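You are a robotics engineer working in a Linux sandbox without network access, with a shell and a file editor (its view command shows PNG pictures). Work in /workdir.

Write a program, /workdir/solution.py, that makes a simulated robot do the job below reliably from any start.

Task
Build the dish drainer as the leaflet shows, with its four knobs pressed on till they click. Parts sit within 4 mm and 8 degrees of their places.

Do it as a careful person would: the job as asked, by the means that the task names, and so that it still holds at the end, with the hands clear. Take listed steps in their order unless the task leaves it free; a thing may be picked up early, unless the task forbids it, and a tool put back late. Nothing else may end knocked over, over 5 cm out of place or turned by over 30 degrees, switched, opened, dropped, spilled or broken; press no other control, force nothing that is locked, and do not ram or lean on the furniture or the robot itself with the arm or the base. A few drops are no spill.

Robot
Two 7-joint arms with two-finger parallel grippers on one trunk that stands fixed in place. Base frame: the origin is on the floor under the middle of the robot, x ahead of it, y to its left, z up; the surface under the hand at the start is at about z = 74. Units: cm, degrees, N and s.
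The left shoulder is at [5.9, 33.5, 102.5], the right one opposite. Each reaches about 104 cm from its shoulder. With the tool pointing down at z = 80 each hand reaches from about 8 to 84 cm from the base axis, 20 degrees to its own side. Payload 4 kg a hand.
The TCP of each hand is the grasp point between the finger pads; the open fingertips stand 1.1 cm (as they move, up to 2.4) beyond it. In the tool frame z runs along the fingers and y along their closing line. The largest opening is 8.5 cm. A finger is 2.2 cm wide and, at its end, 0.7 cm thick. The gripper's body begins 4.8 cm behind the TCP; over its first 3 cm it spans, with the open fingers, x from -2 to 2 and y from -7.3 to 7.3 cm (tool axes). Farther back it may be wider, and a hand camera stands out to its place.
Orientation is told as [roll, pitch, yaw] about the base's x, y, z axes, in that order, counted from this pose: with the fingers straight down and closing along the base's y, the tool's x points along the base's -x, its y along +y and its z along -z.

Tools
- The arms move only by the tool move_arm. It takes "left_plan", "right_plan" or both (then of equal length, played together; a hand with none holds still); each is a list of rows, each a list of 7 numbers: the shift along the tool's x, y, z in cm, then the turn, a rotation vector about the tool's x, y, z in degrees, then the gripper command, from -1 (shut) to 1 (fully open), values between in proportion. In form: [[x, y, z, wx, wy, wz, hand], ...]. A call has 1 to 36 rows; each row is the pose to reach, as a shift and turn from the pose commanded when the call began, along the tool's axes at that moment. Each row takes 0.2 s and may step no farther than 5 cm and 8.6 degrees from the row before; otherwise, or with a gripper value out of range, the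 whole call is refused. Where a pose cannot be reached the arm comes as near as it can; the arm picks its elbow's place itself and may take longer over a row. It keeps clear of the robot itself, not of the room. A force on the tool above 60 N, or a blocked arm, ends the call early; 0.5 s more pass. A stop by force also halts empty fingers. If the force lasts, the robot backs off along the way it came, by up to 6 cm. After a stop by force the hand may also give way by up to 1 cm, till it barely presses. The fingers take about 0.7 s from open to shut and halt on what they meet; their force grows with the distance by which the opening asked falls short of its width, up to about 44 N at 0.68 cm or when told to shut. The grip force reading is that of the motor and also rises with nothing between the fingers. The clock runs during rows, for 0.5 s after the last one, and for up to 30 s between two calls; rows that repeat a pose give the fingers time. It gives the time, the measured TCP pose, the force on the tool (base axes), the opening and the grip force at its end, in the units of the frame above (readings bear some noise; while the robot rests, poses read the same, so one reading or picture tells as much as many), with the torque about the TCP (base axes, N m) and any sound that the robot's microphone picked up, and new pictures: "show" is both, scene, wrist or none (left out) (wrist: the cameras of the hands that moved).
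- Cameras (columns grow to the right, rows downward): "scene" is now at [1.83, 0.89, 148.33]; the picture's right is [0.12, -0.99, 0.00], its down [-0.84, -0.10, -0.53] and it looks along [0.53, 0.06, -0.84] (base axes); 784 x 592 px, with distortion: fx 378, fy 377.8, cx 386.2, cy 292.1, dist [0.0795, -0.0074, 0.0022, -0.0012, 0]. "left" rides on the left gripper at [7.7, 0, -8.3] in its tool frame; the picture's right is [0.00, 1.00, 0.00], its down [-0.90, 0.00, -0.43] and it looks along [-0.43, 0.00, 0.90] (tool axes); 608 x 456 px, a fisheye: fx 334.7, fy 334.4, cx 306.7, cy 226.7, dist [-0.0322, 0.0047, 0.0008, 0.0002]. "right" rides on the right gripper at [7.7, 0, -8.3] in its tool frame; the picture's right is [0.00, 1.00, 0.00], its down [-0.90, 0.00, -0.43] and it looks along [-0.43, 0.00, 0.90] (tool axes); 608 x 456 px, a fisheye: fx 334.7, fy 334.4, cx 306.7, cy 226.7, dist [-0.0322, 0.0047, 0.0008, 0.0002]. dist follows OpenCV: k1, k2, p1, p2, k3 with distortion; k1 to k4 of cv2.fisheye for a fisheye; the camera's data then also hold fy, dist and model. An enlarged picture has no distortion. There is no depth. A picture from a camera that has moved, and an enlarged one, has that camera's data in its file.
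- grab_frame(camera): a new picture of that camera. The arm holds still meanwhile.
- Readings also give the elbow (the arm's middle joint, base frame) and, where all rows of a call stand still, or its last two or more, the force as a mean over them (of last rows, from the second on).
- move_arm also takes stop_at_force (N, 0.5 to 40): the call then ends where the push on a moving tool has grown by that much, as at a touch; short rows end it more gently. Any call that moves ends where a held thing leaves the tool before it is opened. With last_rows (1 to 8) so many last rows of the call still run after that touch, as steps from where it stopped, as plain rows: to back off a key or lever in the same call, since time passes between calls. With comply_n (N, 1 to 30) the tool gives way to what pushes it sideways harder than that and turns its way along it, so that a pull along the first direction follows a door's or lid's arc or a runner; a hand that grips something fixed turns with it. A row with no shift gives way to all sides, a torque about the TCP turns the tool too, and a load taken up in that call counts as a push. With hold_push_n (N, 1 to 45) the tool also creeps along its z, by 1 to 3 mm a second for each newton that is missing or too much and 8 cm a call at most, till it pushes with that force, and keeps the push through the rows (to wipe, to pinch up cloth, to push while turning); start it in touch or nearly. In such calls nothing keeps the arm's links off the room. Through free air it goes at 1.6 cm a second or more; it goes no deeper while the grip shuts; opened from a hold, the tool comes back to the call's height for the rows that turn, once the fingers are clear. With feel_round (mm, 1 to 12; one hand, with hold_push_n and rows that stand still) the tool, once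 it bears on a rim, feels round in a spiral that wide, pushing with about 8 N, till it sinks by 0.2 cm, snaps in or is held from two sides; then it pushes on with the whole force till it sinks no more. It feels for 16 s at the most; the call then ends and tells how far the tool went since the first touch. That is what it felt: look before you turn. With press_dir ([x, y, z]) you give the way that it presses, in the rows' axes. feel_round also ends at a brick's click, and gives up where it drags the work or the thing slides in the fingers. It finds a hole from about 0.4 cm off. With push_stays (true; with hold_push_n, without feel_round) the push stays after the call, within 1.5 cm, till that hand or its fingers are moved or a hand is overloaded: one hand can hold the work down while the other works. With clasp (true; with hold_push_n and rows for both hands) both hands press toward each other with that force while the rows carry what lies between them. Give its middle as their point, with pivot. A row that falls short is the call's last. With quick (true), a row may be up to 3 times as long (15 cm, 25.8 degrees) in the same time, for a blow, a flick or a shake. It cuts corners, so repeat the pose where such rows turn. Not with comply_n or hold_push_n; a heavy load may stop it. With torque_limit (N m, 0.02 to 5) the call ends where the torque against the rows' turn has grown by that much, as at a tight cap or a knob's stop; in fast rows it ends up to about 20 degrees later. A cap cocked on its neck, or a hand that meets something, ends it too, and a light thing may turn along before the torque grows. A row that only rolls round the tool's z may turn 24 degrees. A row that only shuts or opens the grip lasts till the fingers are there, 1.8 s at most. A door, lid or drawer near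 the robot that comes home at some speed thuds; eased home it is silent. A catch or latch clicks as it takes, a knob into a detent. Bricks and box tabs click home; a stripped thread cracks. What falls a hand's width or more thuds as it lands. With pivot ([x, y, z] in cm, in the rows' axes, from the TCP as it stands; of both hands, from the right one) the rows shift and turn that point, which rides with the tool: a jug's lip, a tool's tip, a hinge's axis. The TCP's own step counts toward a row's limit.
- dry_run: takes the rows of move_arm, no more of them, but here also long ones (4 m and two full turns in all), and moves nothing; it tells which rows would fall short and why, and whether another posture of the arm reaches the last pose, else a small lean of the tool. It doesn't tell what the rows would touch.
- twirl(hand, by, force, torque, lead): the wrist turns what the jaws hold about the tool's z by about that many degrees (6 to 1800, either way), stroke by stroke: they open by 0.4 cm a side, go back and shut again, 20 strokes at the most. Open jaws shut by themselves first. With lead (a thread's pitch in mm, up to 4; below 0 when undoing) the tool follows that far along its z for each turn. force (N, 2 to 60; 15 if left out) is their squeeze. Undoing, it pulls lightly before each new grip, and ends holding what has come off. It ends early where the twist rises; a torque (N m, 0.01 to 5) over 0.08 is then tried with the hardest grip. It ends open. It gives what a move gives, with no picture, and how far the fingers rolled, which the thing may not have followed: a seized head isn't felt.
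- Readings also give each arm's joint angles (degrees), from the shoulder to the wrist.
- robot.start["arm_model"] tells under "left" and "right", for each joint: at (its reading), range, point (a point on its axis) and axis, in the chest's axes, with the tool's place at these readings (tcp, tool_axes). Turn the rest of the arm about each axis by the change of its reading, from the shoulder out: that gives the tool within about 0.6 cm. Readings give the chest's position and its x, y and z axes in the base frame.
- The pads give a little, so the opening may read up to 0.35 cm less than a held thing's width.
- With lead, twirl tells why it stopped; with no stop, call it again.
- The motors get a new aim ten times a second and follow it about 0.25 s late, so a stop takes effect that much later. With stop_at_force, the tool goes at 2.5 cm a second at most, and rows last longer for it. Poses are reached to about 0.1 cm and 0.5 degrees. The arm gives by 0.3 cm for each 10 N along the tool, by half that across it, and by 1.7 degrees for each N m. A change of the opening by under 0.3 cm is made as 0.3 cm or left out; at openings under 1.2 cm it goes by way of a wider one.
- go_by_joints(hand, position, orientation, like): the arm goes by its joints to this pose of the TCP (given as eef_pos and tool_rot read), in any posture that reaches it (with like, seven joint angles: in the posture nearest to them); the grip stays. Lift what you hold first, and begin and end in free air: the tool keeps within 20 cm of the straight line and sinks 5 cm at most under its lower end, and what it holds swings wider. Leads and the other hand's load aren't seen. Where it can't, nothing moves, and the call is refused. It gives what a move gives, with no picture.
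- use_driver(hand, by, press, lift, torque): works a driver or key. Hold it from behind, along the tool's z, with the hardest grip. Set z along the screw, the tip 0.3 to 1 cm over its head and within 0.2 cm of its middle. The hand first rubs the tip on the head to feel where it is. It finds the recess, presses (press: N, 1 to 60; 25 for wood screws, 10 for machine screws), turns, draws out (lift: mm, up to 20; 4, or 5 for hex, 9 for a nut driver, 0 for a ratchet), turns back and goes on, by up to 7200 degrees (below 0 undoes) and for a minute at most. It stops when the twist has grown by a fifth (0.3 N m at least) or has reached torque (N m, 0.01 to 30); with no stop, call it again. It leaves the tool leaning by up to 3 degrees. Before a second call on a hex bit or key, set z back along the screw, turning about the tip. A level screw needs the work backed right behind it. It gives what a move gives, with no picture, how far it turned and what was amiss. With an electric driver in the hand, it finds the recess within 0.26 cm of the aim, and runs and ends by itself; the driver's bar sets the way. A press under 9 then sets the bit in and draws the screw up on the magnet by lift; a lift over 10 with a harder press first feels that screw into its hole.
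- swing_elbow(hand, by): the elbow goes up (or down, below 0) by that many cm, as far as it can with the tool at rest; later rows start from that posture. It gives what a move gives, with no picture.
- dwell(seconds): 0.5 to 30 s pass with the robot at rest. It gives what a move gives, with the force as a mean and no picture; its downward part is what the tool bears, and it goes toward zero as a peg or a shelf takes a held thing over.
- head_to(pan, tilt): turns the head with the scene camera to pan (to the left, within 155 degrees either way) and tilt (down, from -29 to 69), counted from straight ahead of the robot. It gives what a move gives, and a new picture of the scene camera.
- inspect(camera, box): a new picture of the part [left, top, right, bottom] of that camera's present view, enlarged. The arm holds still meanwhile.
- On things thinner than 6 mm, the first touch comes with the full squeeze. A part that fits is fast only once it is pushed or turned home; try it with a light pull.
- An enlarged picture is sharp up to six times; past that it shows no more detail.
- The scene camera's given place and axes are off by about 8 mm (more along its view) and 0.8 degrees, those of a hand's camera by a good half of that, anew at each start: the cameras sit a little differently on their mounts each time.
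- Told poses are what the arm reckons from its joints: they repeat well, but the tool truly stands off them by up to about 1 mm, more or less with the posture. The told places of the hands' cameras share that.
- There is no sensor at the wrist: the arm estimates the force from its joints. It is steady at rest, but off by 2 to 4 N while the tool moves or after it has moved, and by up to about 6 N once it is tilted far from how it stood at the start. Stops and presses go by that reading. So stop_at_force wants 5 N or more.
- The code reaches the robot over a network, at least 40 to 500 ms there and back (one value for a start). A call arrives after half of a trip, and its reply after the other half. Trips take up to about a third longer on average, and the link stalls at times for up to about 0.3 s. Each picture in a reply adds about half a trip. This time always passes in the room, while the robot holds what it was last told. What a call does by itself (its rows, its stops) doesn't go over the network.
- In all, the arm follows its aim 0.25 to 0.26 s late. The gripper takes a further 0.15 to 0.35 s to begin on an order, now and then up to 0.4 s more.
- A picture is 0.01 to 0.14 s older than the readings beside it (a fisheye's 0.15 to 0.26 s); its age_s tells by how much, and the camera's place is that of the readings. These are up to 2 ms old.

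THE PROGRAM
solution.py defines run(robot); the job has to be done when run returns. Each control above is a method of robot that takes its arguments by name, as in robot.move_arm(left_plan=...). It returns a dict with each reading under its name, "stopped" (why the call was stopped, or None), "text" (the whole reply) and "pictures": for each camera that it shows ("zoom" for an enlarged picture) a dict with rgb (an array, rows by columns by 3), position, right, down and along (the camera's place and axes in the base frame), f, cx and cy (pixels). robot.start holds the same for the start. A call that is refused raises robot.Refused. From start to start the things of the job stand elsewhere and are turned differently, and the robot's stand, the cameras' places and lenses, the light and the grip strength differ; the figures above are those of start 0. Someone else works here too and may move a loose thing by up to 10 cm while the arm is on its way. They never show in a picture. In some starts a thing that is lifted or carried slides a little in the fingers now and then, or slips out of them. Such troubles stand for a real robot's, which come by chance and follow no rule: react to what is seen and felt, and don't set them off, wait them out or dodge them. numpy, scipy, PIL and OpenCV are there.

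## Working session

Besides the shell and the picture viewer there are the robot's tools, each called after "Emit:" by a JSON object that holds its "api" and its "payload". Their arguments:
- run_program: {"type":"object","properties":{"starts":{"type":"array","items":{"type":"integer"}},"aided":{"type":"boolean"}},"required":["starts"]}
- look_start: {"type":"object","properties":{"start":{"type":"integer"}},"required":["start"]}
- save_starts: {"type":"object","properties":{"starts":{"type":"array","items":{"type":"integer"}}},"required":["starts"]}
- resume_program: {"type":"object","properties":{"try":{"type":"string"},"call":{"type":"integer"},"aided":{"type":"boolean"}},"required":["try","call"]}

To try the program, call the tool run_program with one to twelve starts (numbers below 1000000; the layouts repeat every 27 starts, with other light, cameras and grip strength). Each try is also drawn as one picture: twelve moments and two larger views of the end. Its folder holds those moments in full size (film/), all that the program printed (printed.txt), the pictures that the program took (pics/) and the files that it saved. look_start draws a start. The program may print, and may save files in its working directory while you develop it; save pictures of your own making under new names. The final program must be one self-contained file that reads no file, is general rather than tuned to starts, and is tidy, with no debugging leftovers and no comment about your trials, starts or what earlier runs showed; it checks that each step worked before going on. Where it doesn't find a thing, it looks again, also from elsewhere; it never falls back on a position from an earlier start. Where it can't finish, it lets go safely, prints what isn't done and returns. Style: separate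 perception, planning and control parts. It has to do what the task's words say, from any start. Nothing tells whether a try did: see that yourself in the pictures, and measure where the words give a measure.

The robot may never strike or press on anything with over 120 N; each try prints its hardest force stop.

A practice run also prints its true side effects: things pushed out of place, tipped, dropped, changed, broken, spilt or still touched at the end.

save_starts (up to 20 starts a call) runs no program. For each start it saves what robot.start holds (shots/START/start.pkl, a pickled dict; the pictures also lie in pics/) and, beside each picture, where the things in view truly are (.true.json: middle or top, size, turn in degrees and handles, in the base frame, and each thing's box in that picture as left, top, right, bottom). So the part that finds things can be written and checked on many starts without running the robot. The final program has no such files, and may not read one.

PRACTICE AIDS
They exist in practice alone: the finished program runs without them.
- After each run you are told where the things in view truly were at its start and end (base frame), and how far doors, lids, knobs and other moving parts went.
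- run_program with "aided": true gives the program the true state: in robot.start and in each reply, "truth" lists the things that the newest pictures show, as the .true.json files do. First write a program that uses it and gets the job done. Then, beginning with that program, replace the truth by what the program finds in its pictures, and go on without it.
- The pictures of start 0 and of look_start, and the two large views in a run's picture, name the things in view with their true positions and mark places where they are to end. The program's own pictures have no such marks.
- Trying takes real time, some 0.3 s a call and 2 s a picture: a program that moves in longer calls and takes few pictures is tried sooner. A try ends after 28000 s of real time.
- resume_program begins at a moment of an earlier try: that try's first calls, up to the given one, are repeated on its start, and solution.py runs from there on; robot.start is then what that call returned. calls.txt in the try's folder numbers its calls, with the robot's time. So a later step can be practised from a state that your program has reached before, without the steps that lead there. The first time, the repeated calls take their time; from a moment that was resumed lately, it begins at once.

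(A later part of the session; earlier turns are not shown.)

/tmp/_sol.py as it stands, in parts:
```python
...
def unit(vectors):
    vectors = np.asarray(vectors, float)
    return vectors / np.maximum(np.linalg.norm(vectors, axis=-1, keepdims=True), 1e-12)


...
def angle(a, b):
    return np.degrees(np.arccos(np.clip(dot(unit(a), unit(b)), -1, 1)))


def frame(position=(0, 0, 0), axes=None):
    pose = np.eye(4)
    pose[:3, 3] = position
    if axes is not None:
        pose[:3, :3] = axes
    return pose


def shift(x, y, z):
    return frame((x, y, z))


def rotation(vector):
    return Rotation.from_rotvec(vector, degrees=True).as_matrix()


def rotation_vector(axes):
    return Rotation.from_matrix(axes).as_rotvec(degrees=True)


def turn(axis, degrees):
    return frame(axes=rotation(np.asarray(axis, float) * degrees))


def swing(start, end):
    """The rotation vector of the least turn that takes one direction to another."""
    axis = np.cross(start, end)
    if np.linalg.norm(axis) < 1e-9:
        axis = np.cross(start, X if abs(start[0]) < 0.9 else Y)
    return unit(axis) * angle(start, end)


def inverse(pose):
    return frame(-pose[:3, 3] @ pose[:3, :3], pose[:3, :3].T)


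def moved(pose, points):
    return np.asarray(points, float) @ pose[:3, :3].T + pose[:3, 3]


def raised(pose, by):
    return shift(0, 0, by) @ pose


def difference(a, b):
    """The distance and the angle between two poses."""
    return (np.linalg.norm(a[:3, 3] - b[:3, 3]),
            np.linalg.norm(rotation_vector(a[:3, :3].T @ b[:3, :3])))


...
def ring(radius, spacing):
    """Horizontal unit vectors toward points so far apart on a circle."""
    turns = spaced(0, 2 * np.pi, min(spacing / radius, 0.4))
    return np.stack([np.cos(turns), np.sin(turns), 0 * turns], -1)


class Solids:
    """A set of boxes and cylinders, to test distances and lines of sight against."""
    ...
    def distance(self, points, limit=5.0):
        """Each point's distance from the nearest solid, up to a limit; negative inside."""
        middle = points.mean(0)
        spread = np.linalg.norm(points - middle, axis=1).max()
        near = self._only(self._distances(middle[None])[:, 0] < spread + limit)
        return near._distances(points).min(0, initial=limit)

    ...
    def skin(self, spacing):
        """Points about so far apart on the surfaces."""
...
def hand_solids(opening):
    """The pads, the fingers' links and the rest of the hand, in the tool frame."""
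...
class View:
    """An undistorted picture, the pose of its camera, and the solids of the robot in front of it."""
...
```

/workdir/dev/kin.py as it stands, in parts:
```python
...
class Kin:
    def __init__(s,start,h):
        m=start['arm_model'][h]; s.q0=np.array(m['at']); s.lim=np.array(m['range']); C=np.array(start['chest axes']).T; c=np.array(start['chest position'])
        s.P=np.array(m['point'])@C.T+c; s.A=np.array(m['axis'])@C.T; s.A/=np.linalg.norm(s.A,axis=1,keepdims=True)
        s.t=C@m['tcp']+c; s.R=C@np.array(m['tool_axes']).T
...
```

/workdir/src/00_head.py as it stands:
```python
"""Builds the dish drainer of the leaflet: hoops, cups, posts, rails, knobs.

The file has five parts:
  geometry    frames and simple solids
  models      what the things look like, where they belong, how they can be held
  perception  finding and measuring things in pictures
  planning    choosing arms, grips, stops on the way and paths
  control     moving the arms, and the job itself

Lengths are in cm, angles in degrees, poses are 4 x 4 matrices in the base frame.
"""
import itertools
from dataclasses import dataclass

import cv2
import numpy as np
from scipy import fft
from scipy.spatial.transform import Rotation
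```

```bash
cd /workdir/src && cat > 50_motion.py <<'E'
# ======================================================================================
# Planning: reach, room for the hand, paths
# ======================================================================================

DOWN = np.diag([-1.0, 1.0, -1.0])  # the tool's axes at roll, pitch and yaw 0
ROW_STEP, ROW_TURN = 4.0, 7.0
WIDE_OPEN = 8.5


def tool_pose(position, tilt, heading):
    return frame(position, rotation(tilt) @ rotation(heading * Z) @ DOWN)


def ramp(values, start, end):
    """0 up to the start, 1 at the end and endless beyond it."""
    share = np.maximum((values - start) / (end - start), 0)
    return np.where(share > 1, np.inf, share ** 2)


class Reach:
    """What an arm can reach, reckoned from its shoulder, elbow and wrist."""
    SWIVELS = np.array([25.0, 10.0, 40.0])  # how far outward the elbow may stand

    def __init__(self, start, side):
        model = start["arm_model"][side]
        joints = np.array([model["point"][i] for i in (1, 3, 5)] + [model["tcp"]])
        self.upper_arm, self.forearm, self.hand = np.linalg.norm(np.diff(joints, axis=0), axis=1)
        self.shoulder = np.array(start["chest position"]) + joints[0] @ np.array(start["chest axes"])
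        self.outward = np.sign(self.shoulder[1])
        self.longest = self.upper_arm + self.forearm - 0.7

    def wrist(self, poses):
        return poses[..., :3, 3] - self.hand * poses[..., :3, 2]

    def _forearms(self, poses):
        """The forearm's direction at each pose and swivel."""
        line = (self.wrist(poses) - self.shoulder)[:, None]
        length, way = np.linalg.norm(line, axis=-1, keepdims=True), unit(line)
        along = (self.upper_arm ** 2 - self.forearm ** 2 + length ** 2) / (2 * length)
        swivels = np.radians(self.SWIVELS)[:, None]
        aside = np.cos(swivels) * unit(Z - way[..., 2:] * way) + np.sin(swivels) * self.outward * unit(np.cross(Z, way))
        return unit(line - along * way - aside * np.sqrt(np.maximum(self.upper_arm ** 2 - along ** 2, 0)))

    def strain(self, poses):
        """How near the arm is to its limits at each pose: 0 at ease, endless out of reach."""
        length = np.linalg.norm(self.wrist(poses) - self.shoulder, axis=-1)
        forearms, axes = self._forearms(poses), poses[:, None, :3, 2]
        roll = angle(forearms - dot(forearms, axes)[..., None] * axes, poses[:, None, :3, 0])
        wrist = ramp(angle(forearms, axes), 95, 114) + ramp(-angle(forearms, axes), -30, -10) + ramp(roll, 120, 165)
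        return ((wrist + 0.3 * (self.SWIVELS != self.SWIVELS[0])).min(1)
                + 2 * ramp(length, self.longest - 5, self.longest) + 2 * ramp(-length, -34, -27))

    def attitude(self, pose, elbow=None):
        """A pose's tilt, and its heading counted so that the last joint's stop is never crossed."""
        forearm = self._forearms(pose[None])[0, 0] if elbow is None else self.wrist(pose) - elbow
        tilt = swing(-Z, pose[:3, 2])
        upright = rotation(-tilt)
        stop, heading = (np.degrees(np.arctan2(v[1], v[0])) for v in (upright @ forearm, -upright @ pose[:3, 0]))
        return tilt, stop + (heading - stop) % 360

    def leaned_into_reach(self, pose):
        """The pose, leaned about the TCP as far as is needed to bring the wrist within reach."""
        axis = unit(np.cross(pose[:3, 3] - self.shoulder, Z))
        for _ in range(30):
            length = np.linalg.norm(self.wrist(pose) - self.shoulder)
            if 27 <= length <= self.longest:
                break
            pose = frame(pose[:3, 3], rotation(axis if length > 27 else -axis) @ pose[:3, :3])
        return pose


@functools.lru_cache(None)
def hand_points(opening):
    """Points on the hand, in the tool frame, and the gap that each should keep."""
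    skins = [solids.skin(spacing) for solids, spacing in zip(hand_solids(opening), (0.6, 1.2, 2.5, 1.6))]
    return np.vstack(skins), np.repeat((0.05, 0.25, 0.9, 0.7), [len(skin) for skin in skins])


def room(solids, poses, opening, load=None):
    """The least spare gap between the solids and the hand with its load at any of the poses."""
    points, gaps = hand_points(round(opening, 1))
    if load is not None:
        points, gaps = np.vstack([points, load]), np.concatenate([gaps, np.zeros(len(load))])
    return min((solids.distance(moved(pose, points), 3.0) - gaps).min() for pose in poses)


def straight(start, end, step=ROW_STEP, turn_step=ROW_TURN):
    """Poses from one, not included, to another."""
    way, twist = end[:3, 3] - start[:3, 3], rotation_vector(end[:3, :3] @ start[:3, :3].T)
    count = int(max(np.linalg.norm(way) / step, np.linalg.norm(twist) / turn_step)) + 1
    return [frame(start[:3, 3] + share * way, rotation(share * twist) @ start[:3, :3])
            for share in np.arange(1, count + 1) / count]


def crossing(reach, start, elbow, end, height, bow):
    """Poses that go up to a height, across in a bow toward the robot, and down to the end."""
    (tilt, heading), (last_tilt, last_heading) = reach.attitude(start, elbow), reach.attitude(end)
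    first, last = (np.array([*pose[:2, 3], max(height, pose[2, 3])]) for pose in (start, end))
    turning = np.hypot(last_heading - heading, np.linalg.norm(last_tilt - tilt))
    count = int(max((np.linalg.norm(last - first) + 2 * bow) / ROW_STEP, turning / ROW_TURN) * 1.05) + 1
    across = [tool_pose(first + share * (last - first) - bow * np.sin(np.pi * share) * X,
                        tilt + share * (last_tilt - tilt), heading + share * (last_heading - heading))
              for share in np.arange(1, count + 1) / count]
    poses = straight(start, frame(first, start[:3, :3])) + across + straight(across[-1], end)
    path = [start]
    for pose in [reach.leaned_into_reach(pose) for pose in poses[:-1]] + [end]:
        if max(difference(path[-1], pose)) > 0.02:
            path += straight(path[-1], pose)
    return path[1:] or [end]


def find_path(reach, start, elbow, end, solids, opening, load=None):
    """The lowest crossing that keeps clear of the solids, or None."""
    wanted = min(1.0, room(solids, [start, end], opening, load) - 0.1)
    lowest = min(start[2, 3], end[2, 3])
    for bow, height in itertools.product((0, 10, -10), lowest + np.array([0, 4, 8, 12, 16, 21, 27, 34])):
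        path = crossing(reach, start, elbow, end, height, bow)
        close = [pose for a, b in zip([start] + path, path) for pose in straight(a, b, 2.0, 4.0)]
        margins = [min(1.0, wanted + 0.2 * min(np.linalg.norm(pose[:2, 3] - p[:2, 3]) for p in (start, end)))
                   for pose in close]
        if all(room(solids, [pose], opening, load) >= margin for pose, margin in zip(close, margins)):
            return path
    return None
E
sed -i 's/^import itertools/import functools\nimport itertools/' 00_head.py
cat > 70_rig.py <<'E'
# ======================================================================================
# Control: arms and cameras
# ======================================================================================

class Arm:
    """One arm with its gripper."""

    def __init__(self, robot, readings, side):
        self.robot, self.readings, self.side = robot, readings, side
        self.reach = Reach(robot.start, side)
        self.opening = WIDE_OPEN

    @property
    def pose(self):
        turned = Rotation.from_euler("xyz", self.readings[self.side + "_tool_rot"], degrees=True)
        return frame(self.readings[self.side + "_eef_pos"], turned.as_matrix() @ DOWN)

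    @property
    def width(self):
        return self.readings[self.side + "_grip_width"]

    @property
    def elbow(self):
        return np.array(self.readings[self.side + "_elbow"])

    def solids(self, with_camera=True):
        pads, links, body, camera = hand_solids(self.width)
        hand = pads + links + body + (camera if with_camera else Solids())
        return (hand.at(self.pose) + Solids.rod(self.reach.wrist(self.pose), self.elbow, 5.5)
                + Solids.rod(self.elbow, self.reach.shoulder, 6.0))

    def _rows(self, poses):
        command = float(np.clip(2 * self.opening / WIDE_OPEN - 1, -1, 1))
        steps = inverse(self.pose) @ np.array(poses)
        return [[*map(float, step[:3, 3]), *map(float, rotation_vector(step[:3, :3])), command] for step in steps]

    def move(self, poses, opening=None, **options):
        """Follows poses that lie a row apart, and returns the last reply."""
        self.opening = self.opening if opening is None else opening
        poses = list(poses)
        while True:
            poses = straight(self.pose, poses[0], 4.5, 8.0) + poses[1:]
            rows = list(itertools.takewhile(lambda row: np.linalg.norm(row[3:6]) < 120, self._rows(poses[:36])))
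            reply = self.robot.move_arm(**{self.side + "_plan": rows}, **options)
            self.readings.update(reply)
            poses = poses[len(rows):]
            if reply["stopped"] or not poses:
                return reply

    def go(self, pose, opening=None, step=ROW_STEP, **options):
        return self.move(straight(self.pose, pose, step), opening, **options)

    def stay(self, rows=1, opening=None, **options):
        return self.move([self.pose] * rows, opening, **options)


class Camera:
    """The head's camera or a hand's, giving enlarged pictures of chosen places."""

    def __init__(self, robot, name, lens, arms):
        self.robot, self.name, self.lens, self.arms = robot, name, lens, arms
        self.arm = arms.get(name)
        self.told_mount = inverse(self._carrier()) @ self._told(lens)
        self.correction = np.eye(4)

    def _carrier(self):
        return self.arm.pose if self.arm else np.eye(4)

    @staticmethod
    def _told(picture):
        axes = np.array([picture["right"], picture["down"], picture["along"]], float).T
        return frame(picture["position"], Rotation.from_matrix(axes).as_matrix())

    @property
    def mount(self):
        return self.told_mount @ self.correction

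    @property
    def pose(self):
        return self._carrier() @ self.mount

    def robot_solids(self):
        return sum((arm.solids(arm is not self.arm) for arm in self.arms.values()), Solids())

    def pixels(self, points, pose=None):
        """Where points lie in the plain picture, near enough for choosing a part to enlarge."""
        local = moved(inverse(self.pose if pose is None else pose), points)
        off_axis = np.arctan2(np.linalg.norm(local[:, :2], axis=1), local[:, 2])
        radius = off_axis if self.lens["model"] == "fisheye" else np.tan(np.minimum(off_axis, 1.1))
        radius = radius * (1 + self.lens["dist"][0] * radius ** 2)
        return unit(local[:, :2]) * radius[:, None] * self.lens["f"] + (self.lens["cx"], self.lens["cy"])

    @property
    def size(self):
        return np.array(self.lens["rgb"].shape[1::-1])

    def look(self, points, margin=1.0):
        """An enlarged picture of these points with a margin round them."""
        corners = np.concatenate([points + margin * sign * axis for axis in (X, Y, Z) for sign in (-1, 1)])
        pixels = np.clip(self.pixels(corners), 0, self.size)
        half = np.minimum(np.maximum(np.ptp(pixels, axis=0), self.size / 6), self.size) / 2
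        middle = np.clip((pixels.min(0) + pixels.max(0)) / 2, half, self.size - half)
        box = [int(edge) for edge in (*(middle - half), *(middle + half))]
        picture = self.robot.inspect(camera=self.name, box=box)["pictures"]["zoom"]
        told = frame((self._carrier() @ self.told_mount)[:3, 3], self._told(picture)[:3, :3])
        return View(picture, told @ self.correction, self.robot_solids())
E
cd /workdir; cat > dev/exp1.py <<'E'
# ---- experiment: gather pictures, watch for disturbances (aided)
import pickle,time
class Tap:
    def __init__(s,robot): s.r=robot; s.start=robot.start; s.Refused=robot.Refused; s.n=0; s.truth={}; s.log=[]; s.last=robot.start
    def __getattr__(s,name):
        f=getattr(s.r,name)
        def g(**kw):
            r=f(**kw); s.n+=1; s.last=r
            s.log.append((s.n,name,{k:v for k,v in kw.items()},{k:v for k,v in r.items() if k!='pictures'}))
            if r.get('stopped') or 'reach' in r['text'] or r.get('heard'): print(s.n,name,'stopped:',r.get('stopped'),'|',[l[:200] for l in r['text'].split('\n') if not l.startswith(('left_','right_','time','chest','head'))])
            return r
        return g
def run(robot):
    t0=time.time(); robot=Tap(robot); rd=dict(robot.start); arms={s:Arm(robot,rd,s) for s in ('left','right')}
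    cams={s:Camera(robot,s,robot.start['pictures'][s],arms) for s in arms}
    things=lambda name:[t for t in (robot.last['truth']['things'] if isinstance(robot.last['truth'],dict) else robot.last['truth']) if name in t['name']]
    print(type(robot.start['truth']))
    data=[]
    def watch(a):
        o=a.reach.outward; return tool_pose((42,48*o,104),-30*o*X,-90*o)
    for a in arms.values():
        a.move(crossing(a.reach,a.pose,a.elbow,watch(a),104,0),WIDE_OPEN)
    r=robot.head_to(pan=0,tilt=58); rd.update(r); cams['scene']=Camera(robot,'scene',r['pictures']['scene'],arms)
    pickle.dump((robot.start,r),open('start.pkl','wb'))
    def look(c,pts,tag,m=1):
        v=cams[c].look(np.array(pts,float),m); data.append((tag,c,robot.last['pictures']['zoom'],v.pose,v.robot_solids.__dict__,robot.last.get('truth'),{s:a.pose for s,a in arms.items()})); return v
    b=things('board')[0]; B=frame((*b['centre'][:2],74))@turn(Z,b['yaw'])
    ALL={n:things(n) for n in ('hoop','cup','post','rail','knob')}; ALL['post']=things('corner post')
    for ys in ((12,66),(-24,30),(-60,-6)): look('scene',[(x,y,z) for x in (16,82) for y in ys for z in (74,84)],'over')
    bp=moved(B,[(x,y,3) for x,y in CORNERS])
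    look('scene',bp,'board',3)
    look('scene',[(B[0,3]+20,B[1,3]+y,74) for y in (-26,26)]+[(B[0,3]+35,B[1,3]+y,101) for y in (-26,26)],'leaflet',3)
    solids=Solids.box(shift(55,0,72),(90,200,4))+Solids.box(shift(B[0,3]+27.7,B[1,3],87)@turn(Y,28),(1,48,30))+Solids.box(shift(50,0,80),(70,130,12))
    for s,a in arms.items():
        look(s,bp,'watch',3)
        C=[]
        for h in range(0,360,30):
            for tl in [0*X]+list(25*ring(1,1)[::2]):
                for d in (27,36):
                    T=tool_pose((0,0,0),tl,h); c=T@cams[s].mount; aim=c[:3,:3]@unit([0,-.2,1]); T[:3,3]=B[:3,3]+3*Z-d*aim-c[:3,3]; C.append((T,d))
        st=a.reach.strain(np.array([c[0] for c in C])); C=[c for c,x in zip(C,st) if x<.6 and room(solids,[c[0]],8.5)>1.5]
        chosen=[watch(a)]
        for i in range(5): chosen.append(max([c[0] for c in C if c[1]==(27,36)[i%2]],key=lambda T:min(difference(T,q)[1] for q in chosen)))
        for T in sorted(chosen[1:],key=lambda T:-a.reach.outward*a.reach.attitude(T)[1]):
            p=find_path(a.reach,a.pose,a.elbow,T,solids,8.5)
            if p is None: print('nopath'); continue
            a.move(p+p[-1:]); print(s,np.round(a.reach.attitude(T)[0]),round(a.reach.attitude(T)[1]),np.round(difference(T,a.pose),2),rd[s+'_joint angles']); look(s,bp,'calib',2)
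        a.move(crossing(a.reach,a.pose,a.elbow,watch(a),104,0))
    print('dry',{k:v for k,v in robot.dry_run(left_plan=[[0,0,-10,0,0,0,1],[0,0,-100,0,0,0,1]]).items() if k!='truth'},{k:v for k,v in robot.dry_run(left_plan=[[0,0,5,0,0,0,1]]).items() if k!='truth'})
    print('calib done',round(time.time()-t0))
    def best(a,p,yaws):
        T=np.array([tool_pose(p,0*X,y) for y in yaws]); s=a.reach.strain(T); return T[np.argmin(s)] if np.isfinite(s.min()) else None
    def carry(a,name,t,zg,yaws,w,dest,dyaws,zrel):
        T=best(a,(*t['centre'][:2],t['centre'][2]+zg),yaws); D=best(a,dest,dyaws)
        if T is None or D is None: print('skip',name); return
        a.move(crossing(a.reach,a.pose,a.elbow,raised(T,8),96,0),w)
        look(a.side,[t['centre']],'pre '+name,6)
        n=min(things(name),key=lambda q:np.linalg.norm(np.subtract(q['centre'],t['centre'])),default=None)
        if n is None or np.linalg.norm(np.subtract(n['centre'],t['centre']))>.3:
            print(robot.n,'MOVED',name,t['centre'],n); robot.grab_frame(camera='scene'); return
        a.go(T,stop_at_force=15); a.stay(1,0); w0=a.width
        def rel(tag):
            n=min(things(name),key=lambda q:np.linalg.norm(np.subtract(q['centre'],a.pose[:3,3]-zg*Z)),default=None)
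            if n: print('   ',robot.n,name,tag,np.round(moved(inverse(a.pose),n['centre'])-zg*Z,1),n['tilt'],a.width)
        r=a.move(crossing(a.reach,a.pose,a.elbow,raised(D,3.5),96 if 'rail' not in name else 92,0)); rel('hover')
        if r['stopped'] or a.width<w0-.4:
            print(robot.n,'LOST',name,a.pose[:3,3]); a.stay(5); a.move(crossing(a.reach,a.pose,a.elbow,watch(a),104,0),8.5)
            look('scene',[(x,y,z) for x in (16,82) for y in (-55,60) for z in (74,84)],'lost'); print(things(name)); return
        c=a.pose[:3,3]-zg*Z; pts=[c+s*(6 if 'rail' not in name else 15)*a.pose[:3,0] for s in (-1,1)]+[c+5*Z,c-8*Z]
        for cam in cams: look(cam,pts,'hover '+name,3)
        if zrel is None:
            r=a.move(crossing(a.reach,a.pose,a.elbow,raised(T,3),92,0)); rel('back'); D=T
            if r['stopped']: print(robot.n,'LOST',name,a.pose[:3,3]); a.stay(5); robot.grab_frame(camera='scene'); print(things(name)); return
        a.go(raised(D,-.4),step=.5,stop_at_force=8)
        if a.pose[2,3]>D[2,3]+.3 and zrel: a.stay(3,hold_push_n=10,feel_round=4)
        rel('down'); a.stay(1,w); a.go(raised(a.pose,6))
    L,R=arms['left'],arms['right']; y=b['yaw']
    for t,x in zip(sorted(ALL['hoop'],key=lambda t:t['centre'][1]),HOOP_ROW): carry(L,'hoop',t,4.95,[t['yaw']+90,t['yaw']-90],2.4,moved(B,(x,0,10.6)),[y+90,y-90],1)
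    for t,(x,yy) in zip(ALL['cup'],RINGS):
        if t['tilt']<3: carry(L,'cup',t,3.1,range(0,360,45),7.4,moved(B,(x,yy,8.95)),[y+90,y-90],1)
    L.move(crossing(L.reach,L.pose,L.elbow,watch(L),104,0),8.5)
    for t,(x,yy) in zip(ALL['post'],CORNERS[1:]): carry(R,'corner post',t,2.8,[0,180],3.5,moved(B,(x,yy,9.4)),[y+90,y-90],1)
    for t in ALL['rail']: carry(R,'rail',t,2.05,[t['yaw'],t['yaw']+180],4,moved(B,(0,-9.2,12.5)),[y,y+180],None)
    for t in ALL['knob']:
        if t['tilt']<3: carry(R,'knob',t,1.9,range(0,360,45),4,moved(B,(13.8,-9.2,13.2)),range(0,360,45),None)
    R.move(crossing(R.reach,R.pose,R.elbow,watch(R),104,0),8.5)
    for c in cams: look(c,bp,'end',6)
    pickle.dump(data,open('data.pkl','wb')); pickle.dump(robot.log,open('log.pkl','wb')); print('done',round(time.time()-t0))
E
cat src/*.py dev/exp1.py > solution.py; python3 -c "import solution"
```

```text
(no output)
```

Emit:
{"api": "run_program", "payload": {"starts": [30], "aided": true}}

```text
start 30: the program ran to its end; ended at 483 s after 222 calls; force stops 0; side effects: none; picture: runs/010_start30/film.png
truly, at the start (base frame, cm): drip board middle [50.9, 4.2, 75.9], turned -96.0 degrees; plate hoop middle [43.5, 45.0, 79.3], turned -92.0 degrees; plate hoop middle [43.4, 40.5, 79.3], turned -92.0 degrees; plate hoop middle [43.2, 36.0, 79.3], turned -92.0 degrees; plate hoop middle [43.1, 31.5, 79.3], turned -92.0 degrees; plate hoop middle [42.9, 27.0, 79.3], turned -92.0 degrees; cutlery cup middle [56.2, 50.9, 78.2], turned -60.0 degrees; cutlery cup middle [53.8, 33.4, 79.4], turned 45.0 degrees; corner post middle [39.4, -18.5, 80.2], turned -90.0 degrees; corner post middle [46.4, -18.5, 80.2], turned -90.0 degrees; corner post middle [53.4,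 -18.5, 80.2], turned -90.0 degrees; corner post middle [60.4, -18.5, 80.2], turned -90.0 degrees; side rail middle [49.9, -31.0, 76.5], turned 0.0 degrees; side rail middle [49.9, -36.8, 76.5], turned 0.0 degrees; post knob middle [33.0, -11.9, 74.9], turned 44.0 degrees; post knob middle [68.2, -24.4, 74.9], turned -157.0 degrees
truly, at the end (base frame, cm): drip board middle [50.9, 4.2, 75.9], turned -96.0 degrees; plate hoop middle [52.1, 16.0, 79.7], turned -96.0 degrees; plate hoop middle [51.7, 12.8, 79.7], turned -96.0 degrees; plate hoop middle [51.4, 9.6, 79.7], turned -96.0 degrees; plate hoop middle [51.2, 6.5, 79.7], turned -96.0 degrees; plate hoop middle [50.8, 3.2, 79.7], turned -96.0 degrees; cutlery cup middle [53.7, -4.4, 79.8], turned 24.0 degrees; cutlery cup middle [46.4, -3.7, 79.8], turned 174.0 degrees; corner post middle [58.7, -10.5, 80.6], turned 84.0 degrees; corner post middle [43.1, 18.9, 80.6], turned 84.0 degrees; corner post middle [40.3, -8.6, 80.6], turned 84.0 degrees; corner post middle [60.4, -18.5, 80.2], turned -90.0 degrees; side rail middle [49.9, -31.0, 76.5], turned 0.0 degrees; side rail middle [49.9, -36.9, 76.5], turned 0.0 degrees; post knob middle [33.1, -11.9, 74.9], turned 44.0 degrees; post knob middle [68.3, -24.3, 74.9], turned -157.0 degrees
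ne, as far along as the tool got | ["right joints allow a turn about the tool's z of: [360.0, -100.0]", "stopped in row 8 (right hand): the force on the tool changed by as much as was asked; the commanded pose now lies on the row's line, as far along as the tool got"]
    160 corner post down [0.1 0.  0.1] 0 1.58
    168 rail hover [-0.1 -0.   0. ] 0 2.41
    172 rail back [-0.1 -0.   0. ] 1 2.41
173 move_arm stopped: stopped in row 8 (right hand): the force on the tool changed by as much as was asked; the commanded pose now lies on the row's line, as far along as the tool got | ["right joints allow a turn about the tool's z of: [230.0, -240.0]", "stopped in row 8 (right hand): the force on the tool changed by as much as was asked; the commanded pose now lies on the row's line, as far along as the tool got"]
    173 rail down [-0.1 -0.   0.1] 0 2.41
    180 rail hover [ 0.  0. -0.] 0 2.41
    184 rail back [ 0. -0.  0.] 0 2.41
185 move_arm stopped: stopped in row 7 (right hand): the force on the tool changed by as much as was asked; the commanded pose now lies on the row's line, as far along as the tool got | ["right joints allow a turn about the tool's z of: [240.0, -230.0]", "stopped in row 7 (right hand): the force on the tool changed by as much as was asked; the commanded pose now lies on the row's line, as far along as the tool got"]
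    185 rail down [-0. -0.  0.] 0 2.41
    193 knob hover [-0.   0.  -0.1] 1 2.21
    197 knob back [ 0.1  0.  -0. ] 0 2.21
198 move_arm stopped: stopped in row 7 (right hand): the force on the tool changed by as much as was asked; the commanded pose now lies on the row's line, as far along as the tool got | ["right joints allow a turn about the tool's z of: [360.0, -110.0]", "stopped in row 7 (right hand): the force on the tool changed by as much as was asked; the commanded pose now lies on the row's line, as far along as the tool got"]
    198 knob down [-0. -0. -0.] 0 2.21
    209 knob hover [-0.  -0.   0.6] 0 2.21
    215 knob back [-0.1 -0.   0.5] 0 2.21
216 move_arm stopped: stopped in row 7 (right hand): the force on the tool changed by as much as was asked; the commanded pose now lies on the row's line, as far along as the tool got | ["right joints allow a turn about the tool's z of: [100.0, -300.0]", "stopped in row 7 (right hand): the force on the tool changed by as much as was asked; the commanded pose now lies on the row's line, as far along as the tool got"]
    216 knob down [-0.1 -0.   0.5] 0 2.21
done 339
```

```bash
cd /workdir; cut -c1-330 runs/010_start30/printed.txt | sed 's/stopped in row.*as was asked.*got |/TOUCH/' | cut -c1-900 | grep -v TOUCH | head -70; grep "^dry" runs/010_start30/printed.txt; ls -la runs/010_start30
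```

```text
<class 'list'>
left [ 21. -14.   0.] 240 [0.18 0.26] [56.6, 39.8, 0.6, 60.1, 22.5, 90.4, -118.1]
left [-14. -21.   0.] 180 [0.11 0.26] [19.1, 3.3, -11.9, 115.3, -0.6, 36.5, -30.3]
left [ 0. -0.  0.] 90 [0.02 0.41] [16.8, 36.8, -25.8, 76.8, 15.8, 69.9, 46.4]
left [-21.  14.   0.] 30 [0.08 0.28] [-10.7, 53.5, -49.6, 66.6, 13.3, 76.7, 121.1]
left [ 21. -14.   0.] 0 [0.16 0.42] [37.1, 47.7, -34.0, 68.2, 46.0, 87.4, 106.0]
right [-14. -21.   0.] 120 [0.25 0.38] [47.3, 40.6, -32.9, 64.0, 44.4, 90.2, -139.1]
right [-14. -21.   0.] 180 [0.1  0.18] [40.2, 47.1, -41.5, 74.4, 53.4, 82.2, -88.3]
right [14. 21. -0.] 210 [0.06 0.37] [7.0, 67.0, -64.6, 39.8, 31.5, 98.4, -14.6]
right [ 0. -0.  0.] 270 [0.06 0.37] [12.3, 56.6, -69.6, 64.3, 51.7, 88.5, 20.0]
right [-14. -21.   0.] 360 [0.05 0.32] [38.4, 51.1, -64.9, 64.7, 64.9, 103.4, 88.9]
41 dry_run stopped: None | ['left hand would fall short: row 2 (row 2: joint 6 at its end (1 is at the shoulder); short by 84.5 cm and 0.0 degrees; no clear posture reaches the last pose from here)']
42 dry_run stopped: None | ['every row is in reach']
dry {'stopped': None, 'text': 'left hand would fall short: row 2 (row 2: joint 6 at its end (1 is at the shoulder); short by 84.5 cm and 0.0 degrees; no clear posture reaches the last pose from here)', 'left hand would fall short': 'row 2 (row 2: joint 6 at its end (1 is at the shoulder); short by 84.5 cm and 0.0 degrees; no cle
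calib done 52
    47 hoop hover [-0.   0.1 -0. ] 1 0.96
    51 hoop down [ 0.   0.  -0.1] 0 0.96
    58 hoop hover [-0.  -0.   0.1] 1 0.99
    62 hoop down [0.1 0.  0. ] 0 0.96
    69 hoop hover [0.  0.  0.1] 0 0.96
    73 hoop down [ 0. -0.  0.] 0 0.99
    80 hoop hover [-0.1 -0.1  0.1] 1 0.99
    84 hoop down [-0.1 -0.   0.1] 0 0.99
    91 hoop hover [-0.  -0.1 -0. ] 1 0.99
    95 hoop down [-0.1 -0.  -0.1] 0 0.96
    102 cup hover [ 0.  -0.1  0. ] 0 5.54
    106 cup down [ 0. -0.  0.] 0 5.54
    115 cup hover [-0.1 -0.   0. ] 1 5.61
    119 cup down [-0.1 -0.   0. ] 0 5.61
    130 corner post hover [-0.1 -0.1 -0. ] 0 1.58
    134 corner post down [ 0.  -0.1 -0. ] 0 1.58
    142 corner post hover [0.  0.1 0. ] 1 1.58
147 move_arm stopped: stopped in row 3 (right hand): it sank and bears again, or is held from two sides; the commanded pose is now the measured one | ["right joints allow a turn about the tool's z of: [310.0, -80.0]", 'the right tool went since the first touch: [-0.06, 0.03, -1.91]', 'stopped in row 3 (right hand): it sank and b
    147 corner post down [0. 0. 0.] 0 1.58
    156 corner post hover [ 0.1 -0.   0.1] 0 1.58
    160 corner post down [0.1 0.  0.1] 0 1.58
    168 rail hover [-0.1 -0.   0. ] 0 2.41
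    172 rail back [-0.1 -0.   0. ] 1 2.41
    173 rail down [-0.1 -0.   0.1] 0 2.41
    180 rail hover [ 0.  0. -0.] 0 2.41
    184 rail back [ 0. -0.  0.] 0 2.41
    185 rail down [-0. -0.  0.] 0 2.41
    193 knob hover [-0.   0.  -0.1] 1 2.21
    197 knob back [ 0.1  0.  -0. ] 0 2.21
    198 knob down [-0. -0. -0.] 0 2.21
    209 knob hover [-0.  -0.   0.6] 0 2.21
    215 knob back [-0.1 -0.   0.5] 0 2.21
    216 knob down [-0.1 -0.   0.5] 0 2.21
done 339
dry {'stopped': None, 'text': 'left hand would fall short: row 2 (row 2: joint 6 at its end (1 is at the shoulder); short by 84.5 cm and 0.0 degrees; no clear posture reaches the last pose from here)', 'left hand would fall short': 'row 2 (row 2: joint 6 at its end (1 is at the shoulder); short by 84.5 cm and 0.0 degrees; no clear posture reaches the last pose from here)', 'pictures': {}} {'stopped': None, 'text': 'every row is in reach', 'every row is in reach': '', 'pictures': {}}
total 95088
drwxr-xr-x  4 agent agent     4096 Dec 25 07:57 .
drwxr-xr-x 10 agent agent     4096 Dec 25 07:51 ..
-rw-r--r--  1 agent agent     4429 Jan  1  1970 calls.txt
-rw-r--r--  1 agent agent 90656020 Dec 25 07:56 data.pkl
drwxr-xr-x  2 agent agent     4096 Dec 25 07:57 film
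-rw-r--r--  1 agent agent  1271708 Jan  1  1970 film.png
-rw-r--r--  1 agent agent   892576 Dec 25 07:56 log.pkl
drwxr-xr-x  2 agent agent     4096 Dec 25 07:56 pics
-rw-r--r--  1 agent agent     8380 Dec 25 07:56 printed.txt
-rw-r--r--  1 agent agent    48462 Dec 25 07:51 solution.py
-rw-r--r--  1 agent agent  4459860 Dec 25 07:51 start.pkl
```

```bash
cd /workdir; df -h . | tail -1; du -sh runs
```

```text
/dev/vda        252G  1.8G   80G   3% /
263M	runs
```

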